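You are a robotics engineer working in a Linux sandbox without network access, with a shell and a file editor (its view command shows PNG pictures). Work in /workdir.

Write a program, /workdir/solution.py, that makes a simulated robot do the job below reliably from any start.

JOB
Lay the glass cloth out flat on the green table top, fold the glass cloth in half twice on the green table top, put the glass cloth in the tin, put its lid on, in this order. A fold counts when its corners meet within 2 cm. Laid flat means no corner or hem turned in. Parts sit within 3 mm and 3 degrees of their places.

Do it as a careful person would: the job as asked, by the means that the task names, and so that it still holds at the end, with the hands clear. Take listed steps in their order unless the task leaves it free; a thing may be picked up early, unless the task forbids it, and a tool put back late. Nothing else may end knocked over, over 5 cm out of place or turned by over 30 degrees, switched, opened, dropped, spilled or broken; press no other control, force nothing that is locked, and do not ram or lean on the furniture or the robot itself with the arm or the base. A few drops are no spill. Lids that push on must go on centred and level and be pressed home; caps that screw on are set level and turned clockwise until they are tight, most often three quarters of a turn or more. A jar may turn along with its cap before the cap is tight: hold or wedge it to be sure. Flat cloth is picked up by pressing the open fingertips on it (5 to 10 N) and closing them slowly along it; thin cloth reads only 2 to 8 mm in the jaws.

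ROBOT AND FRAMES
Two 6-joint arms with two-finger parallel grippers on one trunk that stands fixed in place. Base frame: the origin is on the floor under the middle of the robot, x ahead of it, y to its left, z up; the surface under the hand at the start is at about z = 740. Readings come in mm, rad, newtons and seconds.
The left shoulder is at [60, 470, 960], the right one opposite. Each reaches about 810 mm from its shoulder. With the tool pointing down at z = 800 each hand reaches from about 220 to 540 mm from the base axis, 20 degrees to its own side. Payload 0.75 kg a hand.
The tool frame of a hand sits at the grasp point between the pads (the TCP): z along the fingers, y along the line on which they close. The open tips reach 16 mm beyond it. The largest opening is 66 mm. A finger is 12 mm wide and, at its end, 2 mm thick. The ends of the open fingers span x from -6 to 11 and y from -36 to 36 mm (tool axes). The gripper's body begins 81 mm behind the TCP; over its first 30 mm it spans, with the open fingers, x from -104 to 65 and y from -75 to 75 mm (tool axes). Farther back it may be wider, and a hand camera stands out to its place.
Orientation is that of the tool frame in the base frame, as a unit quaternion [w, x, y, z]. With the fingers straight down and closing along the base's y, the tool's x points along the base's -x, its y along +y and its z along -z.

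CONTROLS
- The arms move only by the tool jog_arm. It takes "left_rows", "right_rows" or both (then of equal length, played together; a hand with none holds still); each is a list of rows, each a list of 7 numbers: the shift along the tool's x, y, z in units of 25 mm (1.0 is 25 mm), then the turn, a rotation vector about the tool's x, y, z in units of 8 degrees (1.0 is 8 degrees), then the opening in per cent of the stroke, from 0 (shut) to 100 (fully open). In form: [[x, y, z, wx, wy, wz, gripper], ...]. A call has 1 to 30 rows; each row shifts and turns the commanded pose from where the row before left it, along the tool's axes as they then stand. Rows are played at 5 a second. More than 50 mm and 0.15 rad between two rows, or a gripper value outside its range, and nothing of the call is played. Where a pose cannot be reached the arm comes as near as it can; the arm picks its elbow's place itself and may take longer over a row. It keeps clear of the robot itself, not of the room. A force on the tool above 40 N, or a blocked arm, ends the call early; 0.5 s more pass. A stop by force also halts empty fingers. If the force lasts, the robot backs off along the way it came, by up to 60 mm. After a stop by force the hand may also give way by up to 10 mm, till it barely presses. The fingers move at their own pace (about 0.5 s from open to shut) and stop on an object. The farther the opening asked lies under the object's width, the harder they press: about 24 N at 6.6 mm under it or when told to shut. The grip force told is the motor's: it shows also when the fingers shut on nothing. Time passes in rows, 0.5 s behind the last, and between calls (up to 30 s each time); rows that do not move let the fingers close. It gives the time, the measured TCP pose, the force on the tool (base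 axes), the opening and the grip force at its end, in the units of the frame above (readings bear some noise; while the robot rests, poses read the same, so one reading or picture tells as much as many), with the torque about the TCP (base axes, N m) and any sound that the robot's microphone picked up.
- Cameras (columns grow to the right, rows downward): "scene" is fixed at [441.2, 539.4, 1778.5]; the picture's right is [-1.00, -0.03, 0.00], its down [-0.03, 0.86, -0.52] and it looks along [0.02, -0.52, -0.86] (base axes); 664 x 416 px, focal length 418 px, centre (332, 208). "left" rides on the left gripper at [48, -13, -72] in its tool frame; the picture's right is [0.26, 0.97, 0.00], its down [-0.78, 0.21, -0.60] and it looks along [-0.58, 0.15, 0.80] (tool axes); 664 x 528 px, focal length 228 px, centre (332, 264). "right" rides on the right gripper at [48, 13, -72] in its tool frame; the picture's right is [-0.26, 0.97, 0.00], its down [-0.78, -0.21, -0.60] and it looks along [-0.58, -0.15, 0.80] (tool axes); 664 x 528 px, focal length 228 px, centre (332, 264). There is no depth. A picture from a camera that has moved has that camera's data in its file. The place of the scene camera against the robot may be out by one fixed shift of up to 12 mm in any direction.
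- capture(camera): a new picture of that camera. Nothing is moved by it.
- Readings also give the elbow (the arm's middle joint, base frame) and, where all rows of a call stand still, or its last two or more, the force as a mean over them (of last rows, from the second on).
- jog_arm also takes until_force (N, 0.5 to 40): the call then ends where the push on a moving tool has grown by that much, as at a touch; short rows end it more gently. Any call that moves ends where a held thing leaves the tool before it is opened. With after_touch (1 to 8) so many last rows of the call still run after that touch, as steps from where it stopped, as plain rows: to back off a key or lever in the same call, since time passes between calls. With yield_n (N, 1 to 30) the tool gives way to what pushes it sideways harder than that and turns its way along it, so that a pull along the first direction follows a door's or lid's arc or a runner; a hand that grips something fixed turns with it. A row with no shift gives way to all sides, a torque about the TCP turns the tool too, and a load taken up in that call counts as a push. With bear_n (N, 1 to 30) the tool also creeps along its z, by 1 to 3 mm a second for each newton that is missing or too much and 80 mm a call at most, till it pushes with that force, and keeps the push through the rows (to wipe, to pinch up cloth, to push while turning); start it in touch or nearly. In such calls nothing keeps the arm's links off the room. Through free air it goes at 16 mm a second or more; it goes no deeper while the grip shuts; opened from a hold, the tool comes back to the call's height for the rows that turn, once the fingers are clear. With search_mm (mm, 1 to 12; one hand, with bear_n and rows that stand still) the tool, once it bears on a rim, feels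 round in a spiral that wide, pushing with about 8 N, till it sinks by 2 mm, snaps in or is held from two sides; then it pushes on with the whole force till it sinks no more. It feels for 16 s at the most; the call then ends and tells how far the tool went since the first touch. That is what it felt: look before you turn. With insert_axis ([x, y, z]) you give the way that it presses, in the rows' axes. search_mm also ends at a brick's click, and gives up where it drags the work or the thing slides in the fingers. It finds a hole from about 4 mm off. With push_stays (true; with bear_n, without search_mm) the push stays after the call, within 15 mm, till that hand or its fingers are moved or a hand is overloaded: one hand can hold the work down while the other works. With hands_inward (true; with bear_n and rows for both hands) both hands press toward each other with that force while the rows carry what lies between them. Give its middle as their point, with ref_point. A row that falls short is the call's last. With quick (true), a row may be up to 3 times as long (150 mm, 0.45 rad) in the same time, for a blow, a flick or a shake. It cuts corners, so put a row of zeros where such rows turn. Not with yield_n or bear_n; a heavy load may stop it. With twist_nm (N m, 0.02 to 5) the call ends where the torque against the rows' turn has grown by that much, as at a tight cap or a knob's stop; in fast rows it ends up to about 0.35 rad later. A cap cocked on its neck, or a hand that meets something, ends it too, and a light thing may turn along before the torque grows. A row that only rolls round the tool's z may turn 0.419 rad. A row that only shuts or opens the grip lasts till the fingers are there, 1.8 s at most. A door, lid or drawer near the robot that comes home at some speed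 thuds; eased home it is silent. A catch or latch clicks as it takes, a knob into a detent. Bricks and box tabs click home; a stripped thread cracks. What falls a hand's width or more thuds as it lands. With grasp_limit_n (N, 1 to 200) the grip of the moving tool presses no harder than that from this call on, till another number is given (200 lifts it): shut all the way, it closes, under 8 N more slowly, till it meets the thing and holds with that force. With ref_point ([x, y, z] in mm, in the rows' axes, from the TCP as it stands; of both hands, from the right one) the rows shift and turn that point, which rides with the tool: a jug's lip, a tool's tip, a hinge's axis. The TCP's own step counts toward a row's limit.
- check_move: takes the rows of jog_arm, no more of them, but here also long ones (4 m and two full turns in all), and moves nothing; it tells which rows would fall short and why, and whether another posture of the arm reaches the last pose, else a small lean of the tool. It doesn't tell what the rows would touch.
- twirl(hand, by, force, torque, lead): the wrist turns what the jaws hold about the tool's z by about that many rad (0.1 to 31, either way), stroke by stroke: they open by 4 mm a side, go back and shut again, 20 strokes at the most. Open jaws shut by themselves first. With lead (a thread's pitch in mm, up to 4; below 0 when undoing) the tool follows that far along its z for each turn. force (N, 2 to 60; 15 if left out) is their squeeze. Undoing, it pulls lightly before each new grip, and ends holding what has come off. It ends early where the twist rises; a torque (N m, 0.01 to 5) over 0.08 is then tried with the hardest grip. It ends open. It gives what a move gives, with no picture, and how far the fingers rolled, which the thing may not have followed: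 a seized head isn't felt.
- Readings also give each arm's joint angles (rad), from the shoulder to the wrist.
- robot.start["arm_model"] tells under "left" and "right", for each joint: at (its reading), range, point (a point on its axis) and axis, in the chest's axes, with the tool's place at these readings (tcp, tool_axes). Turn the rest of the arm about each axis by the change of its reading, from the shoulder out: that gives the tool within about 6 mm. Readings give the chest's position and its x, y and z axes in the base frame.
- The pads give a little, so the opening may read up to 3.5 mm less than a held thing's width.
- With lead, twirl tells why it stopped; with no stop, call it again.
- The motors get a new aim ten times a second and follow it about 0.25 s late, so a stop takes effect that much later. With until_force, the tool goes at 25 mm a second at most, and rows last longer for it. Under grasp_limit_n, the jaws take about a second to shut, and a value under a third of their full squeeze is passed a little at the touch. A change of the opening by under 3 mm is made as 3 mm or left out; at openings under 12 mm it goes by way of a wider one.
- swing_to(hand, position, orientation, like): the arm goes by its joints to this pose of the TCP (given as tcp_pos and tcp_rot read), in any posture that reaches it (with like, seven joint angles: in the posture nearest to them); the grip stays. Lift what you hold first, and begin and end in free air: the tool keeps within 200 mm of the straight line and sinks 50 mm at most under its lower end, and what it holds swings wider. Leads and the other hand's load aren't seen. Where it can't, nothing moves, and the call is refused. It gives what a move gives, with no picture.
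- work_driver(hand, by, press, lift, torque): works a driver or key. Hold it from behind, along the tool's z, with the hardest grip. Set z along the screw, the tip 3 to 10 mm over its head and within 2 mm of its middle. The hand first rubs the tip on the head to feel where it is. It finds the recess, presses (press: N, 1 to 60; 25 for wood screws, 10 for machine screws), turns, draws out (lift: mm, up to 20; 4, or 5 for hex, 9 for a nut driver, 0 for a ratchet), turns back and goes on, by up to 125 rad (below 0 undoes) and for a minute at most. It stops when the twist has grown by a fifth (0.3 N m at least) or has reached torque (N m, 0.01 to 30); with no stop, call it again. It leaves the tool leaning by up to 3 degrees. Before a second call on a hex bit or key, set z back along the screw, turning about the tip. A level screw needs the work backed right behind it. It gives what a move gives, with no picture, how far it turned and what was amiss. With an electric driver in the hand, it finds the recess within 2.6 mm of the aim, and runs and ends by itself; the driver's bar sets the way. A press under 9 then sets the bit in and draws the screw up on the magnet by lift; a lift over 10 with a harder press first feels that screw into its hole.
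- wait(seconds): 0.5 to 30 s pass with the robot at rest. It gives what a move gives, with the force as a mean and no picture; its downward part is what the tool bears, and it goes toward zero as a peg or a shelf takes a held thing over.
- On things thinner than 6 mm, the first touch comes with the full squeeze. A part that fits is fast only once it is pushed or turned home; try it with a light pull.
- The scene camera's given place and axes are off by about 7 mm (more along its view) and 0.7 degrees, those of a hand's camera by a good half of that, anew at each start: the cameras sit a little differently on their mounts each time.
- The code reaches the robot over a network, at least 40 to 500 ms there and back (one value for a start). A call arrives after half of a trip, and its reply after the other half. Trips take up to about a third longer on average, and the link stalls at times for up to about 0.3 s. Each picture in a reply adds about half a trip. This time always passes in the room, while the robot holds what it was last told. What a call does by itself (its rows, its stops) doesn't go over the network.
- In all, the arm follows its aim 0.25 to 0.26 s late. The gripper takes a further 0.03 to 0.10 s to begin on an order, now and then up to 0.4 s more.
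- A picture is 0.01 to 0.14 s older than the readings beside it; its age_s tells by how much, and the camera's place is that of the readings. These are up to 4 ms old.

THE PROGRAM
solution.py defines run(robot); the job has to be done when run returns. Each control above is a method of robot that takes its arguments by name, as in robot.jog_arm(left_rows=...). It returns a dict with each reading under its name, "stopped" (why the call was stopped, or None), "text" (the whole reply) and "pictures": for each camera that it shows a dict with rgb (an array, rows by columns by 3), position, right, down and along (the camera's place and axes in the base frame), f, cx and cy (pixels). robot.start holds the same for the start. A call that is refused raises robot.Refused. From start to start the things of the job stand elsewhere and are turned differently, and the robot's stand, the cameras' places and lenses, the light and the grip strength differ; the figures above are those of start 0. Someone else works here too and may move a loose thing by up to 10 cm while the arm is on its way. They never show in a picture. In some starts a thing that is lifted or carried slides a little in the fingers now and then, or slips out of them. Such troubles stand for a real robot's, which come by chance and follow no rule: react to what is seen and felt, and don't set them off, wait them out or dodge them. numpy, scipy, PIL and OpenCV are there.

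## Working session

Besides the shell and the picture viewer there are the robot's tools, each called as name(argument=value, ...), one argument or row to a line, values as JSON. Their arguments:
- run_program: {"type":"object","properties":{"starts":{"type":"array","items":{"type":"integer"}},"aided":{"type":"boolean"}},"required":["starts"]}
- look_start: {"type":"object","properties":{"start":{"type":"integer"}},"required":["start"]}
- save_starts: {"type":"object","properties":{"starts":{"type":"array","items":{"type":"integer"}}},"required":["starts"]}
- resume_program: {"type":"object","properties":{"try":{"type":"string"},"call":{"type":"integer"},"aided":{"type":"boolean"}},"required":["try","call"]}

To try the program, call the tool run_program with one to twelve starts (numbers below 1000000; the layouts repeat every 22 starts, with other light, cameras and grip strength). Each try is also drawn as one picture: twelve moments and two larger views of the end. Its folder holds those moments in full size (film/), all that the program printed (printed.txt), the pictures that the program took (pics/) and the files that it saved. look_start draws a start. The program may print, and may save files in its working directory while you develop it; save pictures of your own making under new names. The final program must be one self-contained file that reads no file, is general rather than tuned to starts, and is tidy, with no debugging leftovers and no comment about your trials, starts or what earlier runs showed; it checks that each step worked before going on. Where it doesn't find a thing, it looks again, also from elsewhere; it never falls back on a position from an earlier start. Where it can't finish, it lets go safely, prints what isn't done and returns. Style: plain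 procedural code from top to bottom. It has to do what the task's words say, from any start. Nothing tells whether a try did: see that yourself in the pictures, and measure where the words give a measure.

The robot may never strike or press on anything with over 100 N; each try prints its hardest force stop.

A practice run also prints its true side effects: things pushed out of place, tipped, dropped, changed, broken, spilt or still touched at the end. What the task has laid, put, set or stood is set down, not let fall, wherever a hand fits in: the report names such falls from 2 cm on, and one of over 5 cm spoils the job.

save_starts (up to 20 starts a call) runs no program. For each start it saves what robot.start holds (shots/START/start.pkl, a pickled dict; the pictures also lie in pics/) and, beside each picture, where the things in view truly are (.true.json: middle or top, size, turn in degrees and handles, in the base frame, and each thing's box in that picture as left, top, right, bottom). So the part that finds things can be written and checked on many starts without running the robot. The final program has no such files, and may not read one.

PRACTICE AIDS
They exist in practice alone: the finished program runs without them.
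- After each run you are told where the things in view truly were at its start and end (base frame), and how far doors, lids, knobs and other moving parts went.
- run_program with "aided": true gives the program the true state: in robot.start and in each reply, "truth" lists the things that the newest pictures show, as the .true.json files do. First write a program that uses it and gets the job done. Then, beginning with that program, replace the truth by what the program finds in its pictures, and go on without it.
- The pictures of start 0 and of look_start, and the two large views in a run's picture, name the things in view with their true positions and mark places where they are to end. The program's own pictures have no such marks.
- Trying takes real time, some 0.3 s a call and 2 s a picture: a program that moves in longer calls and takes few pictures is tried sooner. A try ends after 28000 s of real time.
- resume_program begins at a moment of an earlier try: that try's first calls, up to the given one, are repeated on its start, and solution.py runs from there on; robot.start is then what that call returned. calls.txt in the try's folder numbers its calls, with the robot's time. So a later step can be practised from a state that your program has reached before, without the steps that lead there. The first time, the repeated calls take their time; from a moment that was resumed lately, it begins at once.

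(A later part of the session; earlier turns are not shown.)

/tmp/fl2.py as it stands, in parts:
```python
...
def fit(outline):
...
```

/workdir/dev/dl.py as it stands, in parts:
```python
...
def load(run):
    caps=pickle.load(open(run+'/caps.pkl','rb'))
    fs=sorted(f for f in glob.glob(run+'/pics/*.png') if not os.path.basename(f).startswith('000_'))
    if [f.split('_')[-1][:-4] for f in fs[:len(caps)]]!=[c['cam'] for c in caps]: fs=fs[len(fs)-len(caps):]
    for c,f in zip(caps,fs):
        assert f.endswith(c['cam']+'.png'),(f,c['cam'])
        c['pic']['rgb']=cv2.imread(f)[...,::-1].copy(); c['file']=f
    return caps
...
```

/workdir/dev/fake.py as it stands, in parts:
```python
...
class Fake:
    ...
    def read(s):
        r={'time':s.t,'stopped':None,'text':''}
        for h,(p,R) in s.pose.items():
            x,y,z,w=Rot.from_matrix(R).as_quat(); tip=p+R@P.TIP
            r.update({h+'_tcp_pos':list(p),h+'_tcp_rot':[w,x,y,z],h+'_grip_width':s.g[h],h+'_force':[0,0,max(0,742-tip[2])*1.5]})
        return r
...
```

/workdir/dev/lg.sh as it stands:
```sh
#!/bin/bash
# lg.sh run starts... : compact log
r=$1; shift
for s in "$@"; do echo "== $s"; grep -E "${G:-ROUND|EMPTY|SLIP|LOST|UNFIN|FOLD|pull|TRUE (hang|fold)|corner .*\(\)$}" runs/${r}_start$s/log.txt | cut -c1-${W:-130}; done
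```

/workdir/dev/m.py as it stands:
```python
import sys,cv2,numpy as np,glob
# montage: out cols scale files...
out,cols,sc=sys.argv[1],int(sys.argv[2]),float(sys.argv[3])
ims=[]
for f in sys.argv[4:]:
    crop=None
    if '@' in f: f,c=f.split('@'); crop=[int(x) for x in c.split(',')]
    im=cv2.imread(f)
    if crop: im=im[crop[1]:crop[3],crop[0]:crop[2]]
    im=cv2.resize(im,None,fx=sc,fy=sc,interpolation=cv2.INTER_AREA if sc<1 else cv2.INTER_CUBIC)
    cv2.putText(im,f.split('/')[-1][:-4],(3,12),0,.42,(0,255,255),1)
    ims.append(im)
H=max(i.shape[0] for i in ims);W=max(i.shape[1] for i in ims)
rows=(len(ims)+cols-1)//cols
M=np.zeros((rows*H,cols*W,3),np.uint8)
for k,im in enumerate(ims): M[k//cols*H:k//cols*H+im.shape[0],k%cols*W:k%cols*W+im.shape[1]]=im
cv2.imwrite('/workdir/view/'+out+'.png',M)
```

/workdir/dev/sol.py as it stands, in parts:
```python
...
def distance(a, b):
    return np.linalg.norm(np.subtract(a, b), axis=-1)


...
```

View /workdir/view/b.png

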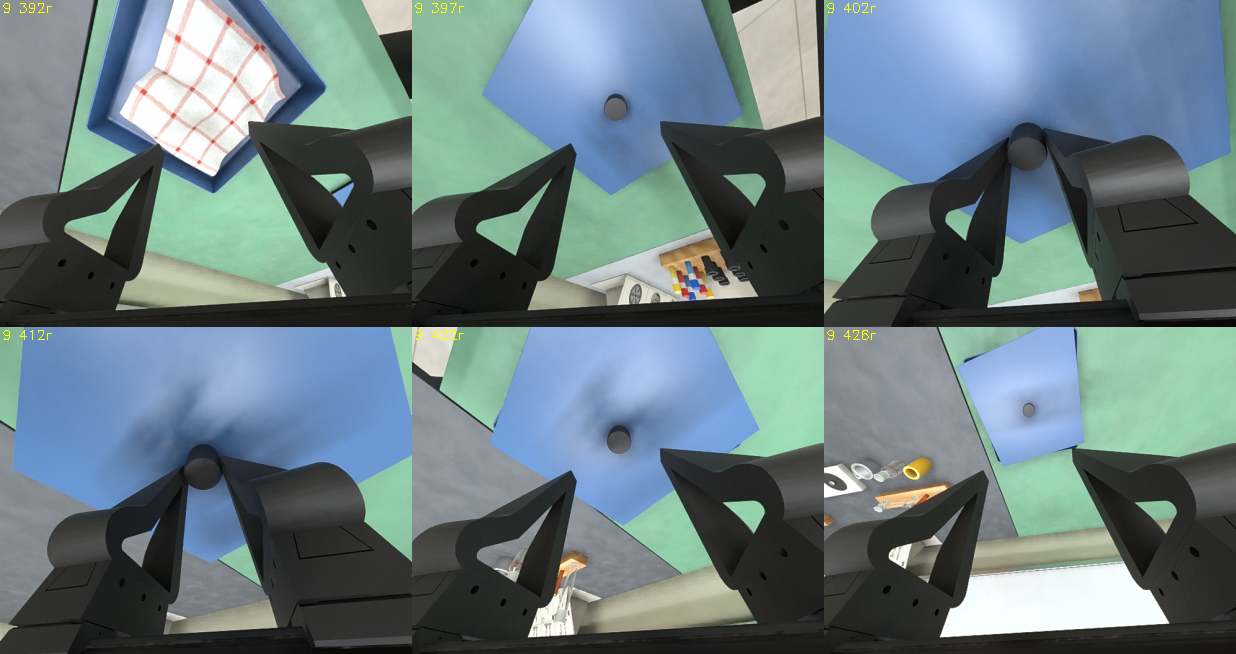

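```bash
cd /workdir; cat /tmp/fl2.py; ls runs | tr '\n' ' ' | sed 's/_start/_/g'; G="ROUND|pull|lay |SLIP|EMPTY|UNFIN" W=70 dev/lg.sh 013 0 1 2 4 9 13 16 18 20 | awk '{printf "%s | ", $0} /^==/{print ""}' | cut -c1-700
```

```text
import sys; sys.path.insert(0,'/workdir/dev')
from off import *
def fit(outline):
    (cx,cy),(w,h),ang=cv2.minAreaRect(outline.astype(np.float32)); ang=P.wrapped(ang,90)
    idx=[np.argmax(outline@P.direction(ang+t)) for t in (135,225,315,45)]; lines=[]; bends=[]
    for i,j in zip(idx,idx[1:]+idx[:1]):
        s=np.roll(outline,-i,0)[:(j-i)%len(outline)]; s=s[len(s)//7:-(len(s)//7)]
        if len(s)<20: return None
        m=s.mean(0); n=np.linalg.svd(s-m,full_matrices=False)[2][1]; lines.append(np.r_[n,n@m]); bends.append(np.abs((s-m)@n).max())
    C=np.array([np.linalg.solve([a[:2],b[:2]],[a[2],b[2]]) for a,b in zip(lines[-1:]+lines[:-1],lines)])
    return C,bends
for f in ('/tmp/sv_a.pkl','/tmp/sv_b.pkl'):
  for run,tm,t,v,st in pickle.load(open(f,'rb')):
    if t['lies_open']<.88: continue
    C,bends=fit(v['outline']); oc=np.array(t['own_corners'])
    defi=[-cv2.pointPolygonTest(v['outline'].astype(np.float32),tuple(map(float,c)),True) for c in C]
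    k=[np.argmin(P.distance(oc[:,:2],c)) for c in C]
    print('%-4s %3.0f open %.2f top %d area %.2f'%(run[9:],tm,t['lies_open'],t['top_z'],v['area']/346**2),'sides',P.distance(C,np.roll(C,-1,0)).round().astype(int),'bend %2.0f'%max(bends),'def',np.round(defi).astype(int),'true',[(int(P.distance(oc[j,:2],c)),int(oc[j,2]-740)) for j,c in zip(k,C)])
003_1 004_1 004_10 004_3 004_4 005_0 005_1 005_10 005_2 005_3 005_4 005_5 005_6 005_7 005_8 005_9 006_11 006_12 006_13 006_14 006_15 006_16 006_17 006_18 006_19 006_20 006_21 007_1 007_6 007_8 008_0 008_1 008_13 008_16 008_18 008_2 008_20 008_3 008_4 008_5 008_7 008_9 009_3 010_3 011_3 012_0 012_1 012_13 012_16 012_18 012_2 012_20 012_3 012_4 012_5 012_7 012_9 013_0 013_1 013_13 013_16 013_18 013_2 013_20 013_3 013_4 013_5 013_7 013_9 014_9 015_9 016_9 017_9 018_5 019_9 020_9 021_9 022_9 023_9 024_9 025_9 026_9 027_9 == 0 | 
 25.2 ROUND 0 area 0.24 a hem is short or bent, a corner is blunt |  25.2 pull right [391.4 -133.4] [326.4 -20.8] |  53.0 ROUND 1 area 0.27 6 corners show |  78.7 lay 680 254.0 |  94.8 ROUND 2 area 1.00 a hem is short or bent | 115.7 lay 244.0 615 | 132.9 ROUND 3 area 1.04 a corner is blunt | 154.0 lay 680 254.0 | 171.0 ROUND 4 area 1.04  | == 1 | 
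 26.2 ROUND 0 area 0.23 a hem is short or bent, a corner is blunt |  26.2 pull left [366.8 28.1] [301.8 140.7] |  55.1 ROUND 1 area 0.30 a hem is short or bent, a corner is blunt |  85.0 lay 700 254.0 | 103.7 ROUND 2 area 1.03 a hem is short or bent, a corner is blunt | 127.8 lay 245.0 615 | 148.1 ROUND 3 area 1.03 a corner is blunt | 172.4 lay 245.0 615 | 195.9 ROUND 4 area 1.01 a corner is blunt | 219.9 lay 244.0 615 | 238.7 ROUND 5 area 1.05 a corner is blunt | 254.5 SLIPPED | 254.5 lay 244.0 615 | 276.4 ROUND 6 area 0.40 3 corners show | 296.8 EMPTY (right) | 313.2 lay 680 254.0 | 330.3 ROUND 7 area 0.38 2 corners show | 358.5 SLIPPED | 358.5 lay 680 254.0 | 372.7 UNFINISHED the cloth do
 29.8 ROUND 0 area 0.31 a hem is short or bent, a corner is blunt |  29.8 pull right [365.2 -31.3] [300.2 -143.9] |  61.0 ROUND 1 area 0.53 a hem is short or bent, a corner is blunt |  93.1 lay 700 255.0 | 115.9 ROUND 2 area 0.91 a hem is short or bent, a corner is blunt | 135.2 EMPTY (right) | 157.1 lay 244.0 615 | 177.3 ROUND 3 area 0.98 3 corners show | 206.8 lay 700 254.0 | 227.2 ROUND 4 area 1.02 3 corners show | 247.8 EMPTY (left) | 264.4 EMPTY (left) | 292.1 ROUND 5 area 1.02 3 corners show | 314.9 EMPTY (left) | 331.2 EMPTY (left) | 358.8 ROUND 6 area 1.00 5 corners show | 367.3 ROUND 7 area 1.00 a hem is short or bent, a corner is blunt | 367.3 pull right [250.0 -208.9] [272.5 -80.8
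 36.9 ROUND 0 area 0.29 a hem is short or bent, a corner is blunt |  36.9 pull left [382.1 4.9] [317.1 117.5] |  74.0 ROUND 1 area 0.40 a hem is short or bent, a corner is blunt | 100.4 EMPTY (right) | 129.0 lay 700 254.0 | 150.3 ROUND 2 area 1.04 a hem is short or bent, a corner is blunt | 180.7 lay 244.0 615 | 206.2 ROUND 3 area 1.03 a hem is short or bent, a corner is blunt | 243.4 lay 700 254.0 | 274.1 ROUND 4 area 1.04 3 corners show | 309.8 lay 244.0 615 | 330.3 ROUND 5 area 1.04 3 corners show | 359.4 lay 244.0 615 | 380.3 ROUND 6 area 1.03 3 corners show | 409.9 lay 244.0 615 | 432.1 ROUND 7 area 1.04 3 corners show | 470.3 lay 700 254.0 | 492.8 UNFINISHED the cloth does not come to 
 31.4 ROUND 0 area 0.23 5 corners show |  31.4 pull right [360.3 -120.0] [295.3 -7.4] |  66.6 ROUND 1 area 0.35 6 corners show |  96.8 lay 680 254.0 | 118.4 ROUND 2 area 0.94 5 corners show | 148.1 lay 244.0 615 | 167.8 ROUND 3 area 1.04  | 200.1 lay 700 254.0 | 220.1 ROUND 4 area 1.05  | == 13 | 
 24.4 ROUND 0 area 0.22 3 corners show |  24.4 pull left [323.8 -36.2] [301.2 91.8] |  50.3 ROUND 1 area 0.28 a corner is blunt, a hem is short or bent |  75.2 lay 700 254.0 |  97.8 ROUND 2 area 1.03  | 123.1 lay 245.0 615 | 142.3 ROUND 3 area 1.03 a corner is blunt | 162.9 SLIPPED | 162.9 lay 700 255.0 | 185.9 ROUND 4 area 0.38 a corner is blunt, a hem is short or bent | 207.5 lay 700 254.0 | 232.3 ROUND 5 area 0.35 8 corners show | 238.4 ROUND 6 area 0.36 8 corners show | 244.4 ROUND 7 area 0.35 6 corners show | 247.6 UNFINISHED the cloth does not come to lie flat | == 16 | 
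 37.2 ROUND 0 area 0.25 3 corners show |  37.2 pull left [420.4 166.0] [298.2 210.5] |  76.1 ROUND 1 area 0.31 5 corners show | 117.7 lay 660 254.0 | 139.0 ROUND 2 area 1.01  | 174.6 lay 520 254.0 | 201.8 ROUND 3 area 0.72 a corner is blunt, a hem is short or bent | 238.2 lay 520 254.0 | 265.4 ROUND 4 area 0.77 a corner is blunt, a hem is short or bent | 291.2 EMPTY (left) | 320.1 lay 520 254.0 | 339.8 ROUND 5 area 0.71 a hem is short or bent | 376.3 lay 520 254.0 | 395.5 ROUND 6 area 0.70 a hem is short or bent | 432.2 lay 660 254.0 | 455.1 ROUND 7 area 1.03  | 481.5 EMPTY (right) | == 18 | 
 26.0 ROUND 0 area 0.20 5 corners show |  26.0 pull right [400.9 -138.6] [335.9 -26.0] |  56.0 ROUND 1 area 0.22 5 corners show |  56.0 pull left [334.0 12.2] [311.4 140.2] |  87.0 ROUND 2 area 0.24 6 corners show |  87.0 pull right [212.0 32.1] [277.0 -80.5] | 101.0 EMPTY (right) | 110.7 EMPTY (right) | 128.6 ROUND 3 area 0.24 6 corners show | 128.6 pull right [216.7 41.0] [281.7 -71.6] | 156.4 ROUND 4 area 0.22 a hem is short or bent | 173.3 EMPTY (left) | 182.5 EMPTY (left) | 198.3 lay 620 255.0 | 225.2 ROUND 5 area 0.61 18 corners show | 225.2 pull right [250.9 -190.0] [273.5 -62.0] | 248.4 ROUND 6 area 0.54 17 corners show | 267.6 lay 660 254.0 | 285.7 ROUND 7 area 0.89 6 corners show |
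 47.6 ROUND 0 area 0.24 6 corners show |  47.6 pull left [389.8 13.0] [367.3 141.0] |  85.2 ROUND 1 area 0.34 5 corners show | 115.8 lay 700 255.0 | 137.7 ROUND 2 area 0.82 5 corners show | 160.2 lay 244.0 615 | 182.3 ROUND 3 area 0.94 3 corners show | 212.7 lay 700 254.0 | 235.3 ROUND 4 area 1.05 a corner is blunt | 255.7 EMPTY (right) | 272.9 EMPTY (right) | 300.8 ROUND 5 area 1.04 5 corners show | 300.8 pull left [249.0 213.6] [271.5 85.6] | 328.5 ROUND 6 area 0.89 5 corners show | 361.2 lay 244.0 615 | 389.2 ROUND 7 area 1.02 a corner is blunt | 412.5 EMPTY (right) | 429.4 EMPTY (right) | 461.5 UNFINISHED the cloth does not come to lie flat | 490.6 EMPTY (right) | 507.9 EMPTY (right) | 
```

```bash
cd /workdir; python3 /tmp/fl2.py 2>&1 | cut -c1-150; python3 dev/m.py a 8 0.5 $(for s in 0 1 2 4 16 18 20; do ls runs/013_start$s/d*survey.png | head -8; done) ; for s in 0 1 2 4 16 18 20; do ls runs/013_start$s/d*survey.png | head -8 | wc -l; done
```

```text
0     95 open 0.95 top 758 area 1.00 sides [330 355 363 341] bend  4 def [ 0 17  8  5] true [(18, 4), (20, 3), (11, 9), (6, 2)]
0    133 open 0.98 top 754 area 1.03 sides [350 355 362 344] bend  3 def [5 9 7 6] true [(6, 1), (11, 4), (8, 8), (8, 1)]
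0    171 open 0.98 top 752 area 1.04 sides [347 358 362 347] bend  3 def [2 4 7 6] true [(10, 2), (5, 1), (11, 11), (7, 1)]
1    104 open 0.98 top 760 area 1.03 sides [348 353 351 354] bend  4 def [12  6  3  9] true [(13, 9), (3, 1), (9, 1), (15, 2)]
1    148 open 0.98 top 752 area 1.03 sides [353 353 350 354] bend  2 def [ 8  5  3 10] true [(9, 1), (2, 2), (8, 4), (15, 1)]
1    196 open 0.97 top 756 area 1.01 sides [358 340 346 352] bend  3 def [11  6  3  7] true [(11, 1), (2, 2), (4, 1), (13, 2)]
1    239 open 0.99 top 752 area 1.05 sides [354 349 355 360] bend  2 def [ 9  7 -1  3] true [(9, 1), (1, 1), (6, 5), (9, 3)]
2    177 open 0.93 top 756 area 0.98 sides [351 355 347 335] bend  6 def [16 10 10 32] true [(29, 1), (7, 2), (5, 7), (66, 1)]
2    227 open 0.96 top 754 area 1.02 sides [354 366 354 335] bend  6 def [ 6  4 10 34] true [(15, 1), (6, 5), (9, 8), (63, 1)]
2    292 open 0.97 top 754 area 1.02 sides [350 365 360 337] bend  5 def [ 7  5 11 34] true [(16, 1), (9, 10), (10, 8), (65, 1)]
2    359 open 0.94 top 755 area 0.99 sides [334 363 362 335] bend  7 def [14  1 12 37] true [(13, 1), (6, 14), (13, 8), (67, 1)]
2    367 open 0.94 top 755 area 0.99 sides [337 365 360 334] bend  7 def [14 11 10 36] true [(12, 1), (8, 14), (13, 8), (67, 1)]
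3    102 open 0.91 top 757 area 0.96 sides [342 325 353 339] bend  3 def [ 2  8  4 10] true [(23, 1), (16, 1), (1, 7), (7, 2)]
3    140 open 0.98 top 755 area 1.03 sides [349 363 352 347] bend  8 def [ 4 18  7  9] true [(18, 1), (22, 4), (5, 10), (6, 11)]
3    180 open 0.98 top 754 area 1.03 sides [342 363 354 351] bend  4 def [ 5 10  7  9] true [(19, 1), (15, 11), (3, 10), (6, 10)]
3    220 open 0.99 top 752 area 1.04 sides [353 360 344 358] bend  4 def [ 7  7  6 11] true [(9, 1), (13, 9), (3, 7), (7, 12)]
3    263 open 0.98 top 753 area 1.03 sides [339 360 357 357] bend  3 def [ 5  7  7 11] true [(3, 7), (13, 13), (4, 7), (8, 11)]
3    298 open 0.99 top 761 area 1.03 sides [353 354 345 363] bend  4 def [ 3 10  6  8] true [(7, 1), (15, 15), (7, 21), (5, 12)]
4    150 open 0.98 top 755 area 1.04 sides [358 356 352 350] bend  5 def [ 9 12  4  3] true [(14, 15), (8, 1), (7, 6), (6, 1)]
4    206 open 0.97 top 755 area 1.03 sides [363 344 343 359] bend  6 def [11 24  9  8] true [(14, 9), (41, 1), (12, 11), (8, 3)]
4    274 open 0.97 top 757 area 1.04 sides [352 347 361 359] bend  3 def [13 25  7  9] true [(16, 14), (43, 1), (9, 10), (9, 1)]
4    330 open 0.98 top 752 area 1.04 sides [363 347 351 363] bend  3 def [11 24  9  8] true [(14, 12), (41, 1), (10, 12), (8, 1)]
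4    380 open 0.96 top 755 area 1.03 sides [364 347 350 351] bend  5 def [12 25 11 12] true [(15, 12), (44, 1), (9, 10), (11, 1)]
4    432 open 0.98 top 753 area 1.04 sides [361 353 358 347] bend  4 def [10 25  8 -2] true [(14, 13), (42, 1), (9, 6), (2, 1)]
4    500 open 0.98 top 755 area 1.05 sides [353 347 361 363] bend  6 def [ 2 12 31  4] true [(5, 5), (16, 2), (53, 1), (5, 8)]
5    103 open 0.94 top 766 area 0.99 sides [333 358 365 335] bend 15 def [ 8 35 16  4] true [(17, -7), (53, 26), (16, 12), (5, 1)]
5    137 open 0.96 top 758 area 1.03 sides [361 361 352 344] bend  7 def [21 12  7 13] true [(41, 1), (14, 5), (5, 9), (16, 1)]
5    171 open 0.98 top 757 area 1.04 sides [361 357 351 350] bend  3 def [ 7  9 10 18] true [(10, 1), (11, 4), (8, 1), (22, 3)]
5    216 open 0.99 top 753 area 1.06 sides [359 356 360 352] bend  3 def [5 2 9 8] true [(9, 9), (2, 2), (7, 1), (12, 2)]
5    262 open 0.98 top 752 area 1.05 sides [361 353 359 347] bend  2 def [8 4 5 6] true [(12, 10), (2, 3), (3, 1), (12, 1)]
7    101 open 0.92 top 765 area 0.98 sides [325 352 357 342] bend  9 def [-2 15  9 10] true [(18, 5), (14, 4), (9, 1), (13, 2)]
7    152 open 0.97 top 762 area 1.02 sides [351 353 353 354] bend  8 def [ 4 20  6  5] true [(0, 1), (19, 1), (7, 1), (9, 3)]
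7    208 open 0.99 top 754 area 1.03 sides [346 356 351 360] bend  6 def [ 6 10  3  5] true [(1, 1), (10, 4), (3, 1), (9, 4)]
7    258 open 0.98 top 752 area 1.03 sides [354 343 354 357] bend  3 def [ 9  1  6 10] true [(4, 1), (1, 6), (8, 1), (9, 1)]
7    311 open 1.00 top 749 area 1.05 sides [353 354 353 359] bend  2 def [3 4 5 7] true [(0, 1), (2, 6), (7, 1), (9, 5)]
7    360 open 0.99 top 750 area 1.04 sides [357 346 353 357] bend  3 def [7 5 7 4] true [(2, 1), (4, 6), (11, 1), (3, 10)]
9    118 open 0.88 top 767 area 0.92 sides [331 349 355 312] bend  7 def [ 1 30 15  9] true [(10, 6), (33, 4), (12, 12), (8, 1)]
9    168 open 0.97 top 753 area 1.04 sides [355 352 351 355] bend  2 def [ 4 10  3  7] true [(4, 1), (13, 9), (2, 12), (5, 9)]
9    220 open 1.00 top 751 area 1.05 sides [352 358 356 355] bend  2 def [4 5 2 7] true [(0, 4), (8, 11), (1, 8), (5, 10)]
13    98 open 0.97 top 755 area 1.03 sides [342 353 358 352] bend  3 def [-2  3  6  8] true [(13, 1), (6, 8), (7, 1), (8, 1)]
13   142 open 0.97 top 759 area 1.03 sides [355 356 355 348] bend  5 def [13  7  7  5] true [(18, 1), (11, 10), (10, 1), (4, 4)]
16   139 open 0.97 top 754 area 1.01 sides [346 357 356 338] bend  5 def [6 2 3 6] true [(13, 1), (6, 5), (4, 7), (9, 2)]
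16   455 open 0.99 top 751 area 1.03 sides [347 357 357 348] bend  5 def [4 4 4 6] true [(15, 3), (14, 10), (4, 6), (8, 1)]
18   341 open 0.91 top 767 area 0.98 sides [367 354 296 358] bend  9 def [13  4  2 -9] true [(11, 3), (6, 1), (4, 9), (17, 1)]
20   182 open 0.89 top 766 area 0.94 sides [341 338 321 358] bend 22 def [11 11 39  6] true [(8, 5), (17, 7), (79, 1), (10, 1)]
20   235 open 0.99 top 752 area 1.05 sides [356 351 357 358] bend  2 def [-4  3  9  6] true [(5, 4), (2, 3), (7, 12), (11, 1)]
20   301 open 0.97 top 756 area 1.02 sides [341 356 361 342] bend  3 def [-3 10 11  5] true [(12, 10), (1, 3), (10, 12), (11, 1)]
20   389 open 0.97 top 756 area 1.02 sides [357 340 350 360] bend  4 def [ 4  7  5 12] true [(6, 8), (5, 3), (6, 14), (17, 3)]
20   468 open 0.97 top 755 area 1.04 sides [347 351 361 357] bend  5 def [ 7  4  8 12] true [(8, 10), (2, 3), (9, 14), (17, 3)]
20   536 open 0.95 top 756 area 1.01 sides [345 360 351 334] bend 19 def [ 8  8 11  3] true [(9, 7), (4, 3), (11, 14), (12, 2)]
20   540 open 0.95 top 756 area 1.01 sides [344 359 352 334] bend 19 def [ 8  7 12  5] true [(10, 7), (3, 3), (11, 14), (11, 2)]
20   544 open 0.95 top 756 area 1.01 sides [344 359 353 333] bend 19 def [ 8  7 12  4] true [(9, 7), (3, 3), (11, 14), (11, 2)]
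4
8
8
8
7
8
8
```

```bash
cd /workdir; cat > /tmp/fl3.py <<'EOF'
exec(open('/tmp/fl2.py').read().split("for f in")[0])
for f in ('/tmp/sv_a.pkl','/tmp/sv_b.pkl'):
  last=None
  for run,tm,t,v,st in pickle.load(open(f,'rb')):
    if t['lies_open']<.93: continue
    C,bends=fit(v['outline']); oc=np.array(t['own_corners'])
    k=[np.argmin(P.distance(C,c[:2])) for c in oc]
    if run!=last: print(); print(run[9:],end=': '); last=run
    print(' '.join('%s%d/%d'%('NNFF'[j],P.distance(c[:2],C[j]),c[2]-740) for j,c in zip(k,oc)),end=' | ')
EOF
python3 /tmp/fl3.py | cut -c1-260
```

```text
0: N18/4 N20/3 F11/9 F6/2 | N6/1 N11/4 F8/8 F8/1 | N10/2 N5/1 F11/11 F7/1 | 
1: N13/9 N3/1 F9/1 F15/2 | N9/1 N2/2 F8/4 F15/1 | N11/1 N2/2 F4/1 F13/2 | N9/1 N1/1 F6/5 F9/3 | 
2: N29/1 N7/2 F5/7 F66/1 | N15/1 N6/5 F9/8 F63/1 | N16/1 N9/10 F10/8 F65/1 | N13/1 N6/14 F13/8 F67/1 | N12/1 N8/14 F13/8 F67/1 | 
3: N18/1 N22/4 F5/10 F6/11 | N19/1 N15/11 F3/10 F6/10 | N9/1 N13/9 F3/7 F7/12 | N3/7 N13/13 F4/7 F8/11 | N7/1 N15/15 F7/21 F5/12 | 
4: N14/15 N8/1 F7/6 F6/1 | N14/9 N41/1 F12/11 F8/3 | N16/14 N43/1 F9/10 F9/1 | N14/12 N41/1 F10/12 F8/1 | N15/12 N44/1 F9/10 F11/1 | N14/13 N42/1 F9/6 F2/1 | N16/2 F53/1 F5/8 N5/5 | 
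5: N17/-7 N53/26 F16/12 F5/1 | N41/1 N14/5 F5/9 F16/1 | N10/1 N11/4 F8/1 F22/3 | N9/9 N2/2 F7/1 F12/2 | N12/10 N2/3 F3/1 F12/1 | 
7: N0/1 N19/1 F7/1 F9/3 | N1/1 N10/4 F3/1 F9/4 | N4/1 N1/6 F8/1 F9/1 | N0/1 N2/6 F7/1 F9/5 | N2/1 N4/6 F11/1 F3/10 | 
9: N4/1 N13/9 F2/12 F5/9 | N0/4 N8/11 F1/8 F5/10 | 
13: N13/1 N6/8 F7/1 F8/1 | N18/1 N11/10 F10/1 F4/4 | 
16: N13/1 N6/5 F4/7 F9/2 | N15/3 N14/10 F4/6 F8/1 | 
20: N5/4 N2/3 F7/12 F11/1 | N12/10 N1/3 F10/12 F11/1 | N6/8 N5/3 F6/14 F17/3 | N8/10 N2/3 F9/14 F17/3 | N9/7 N4/3 F11/14 F12/2 | N10/7 N3/3 F11/14 F11/2 | N9/7 N3/3 F11/14 F11/2 | 
```

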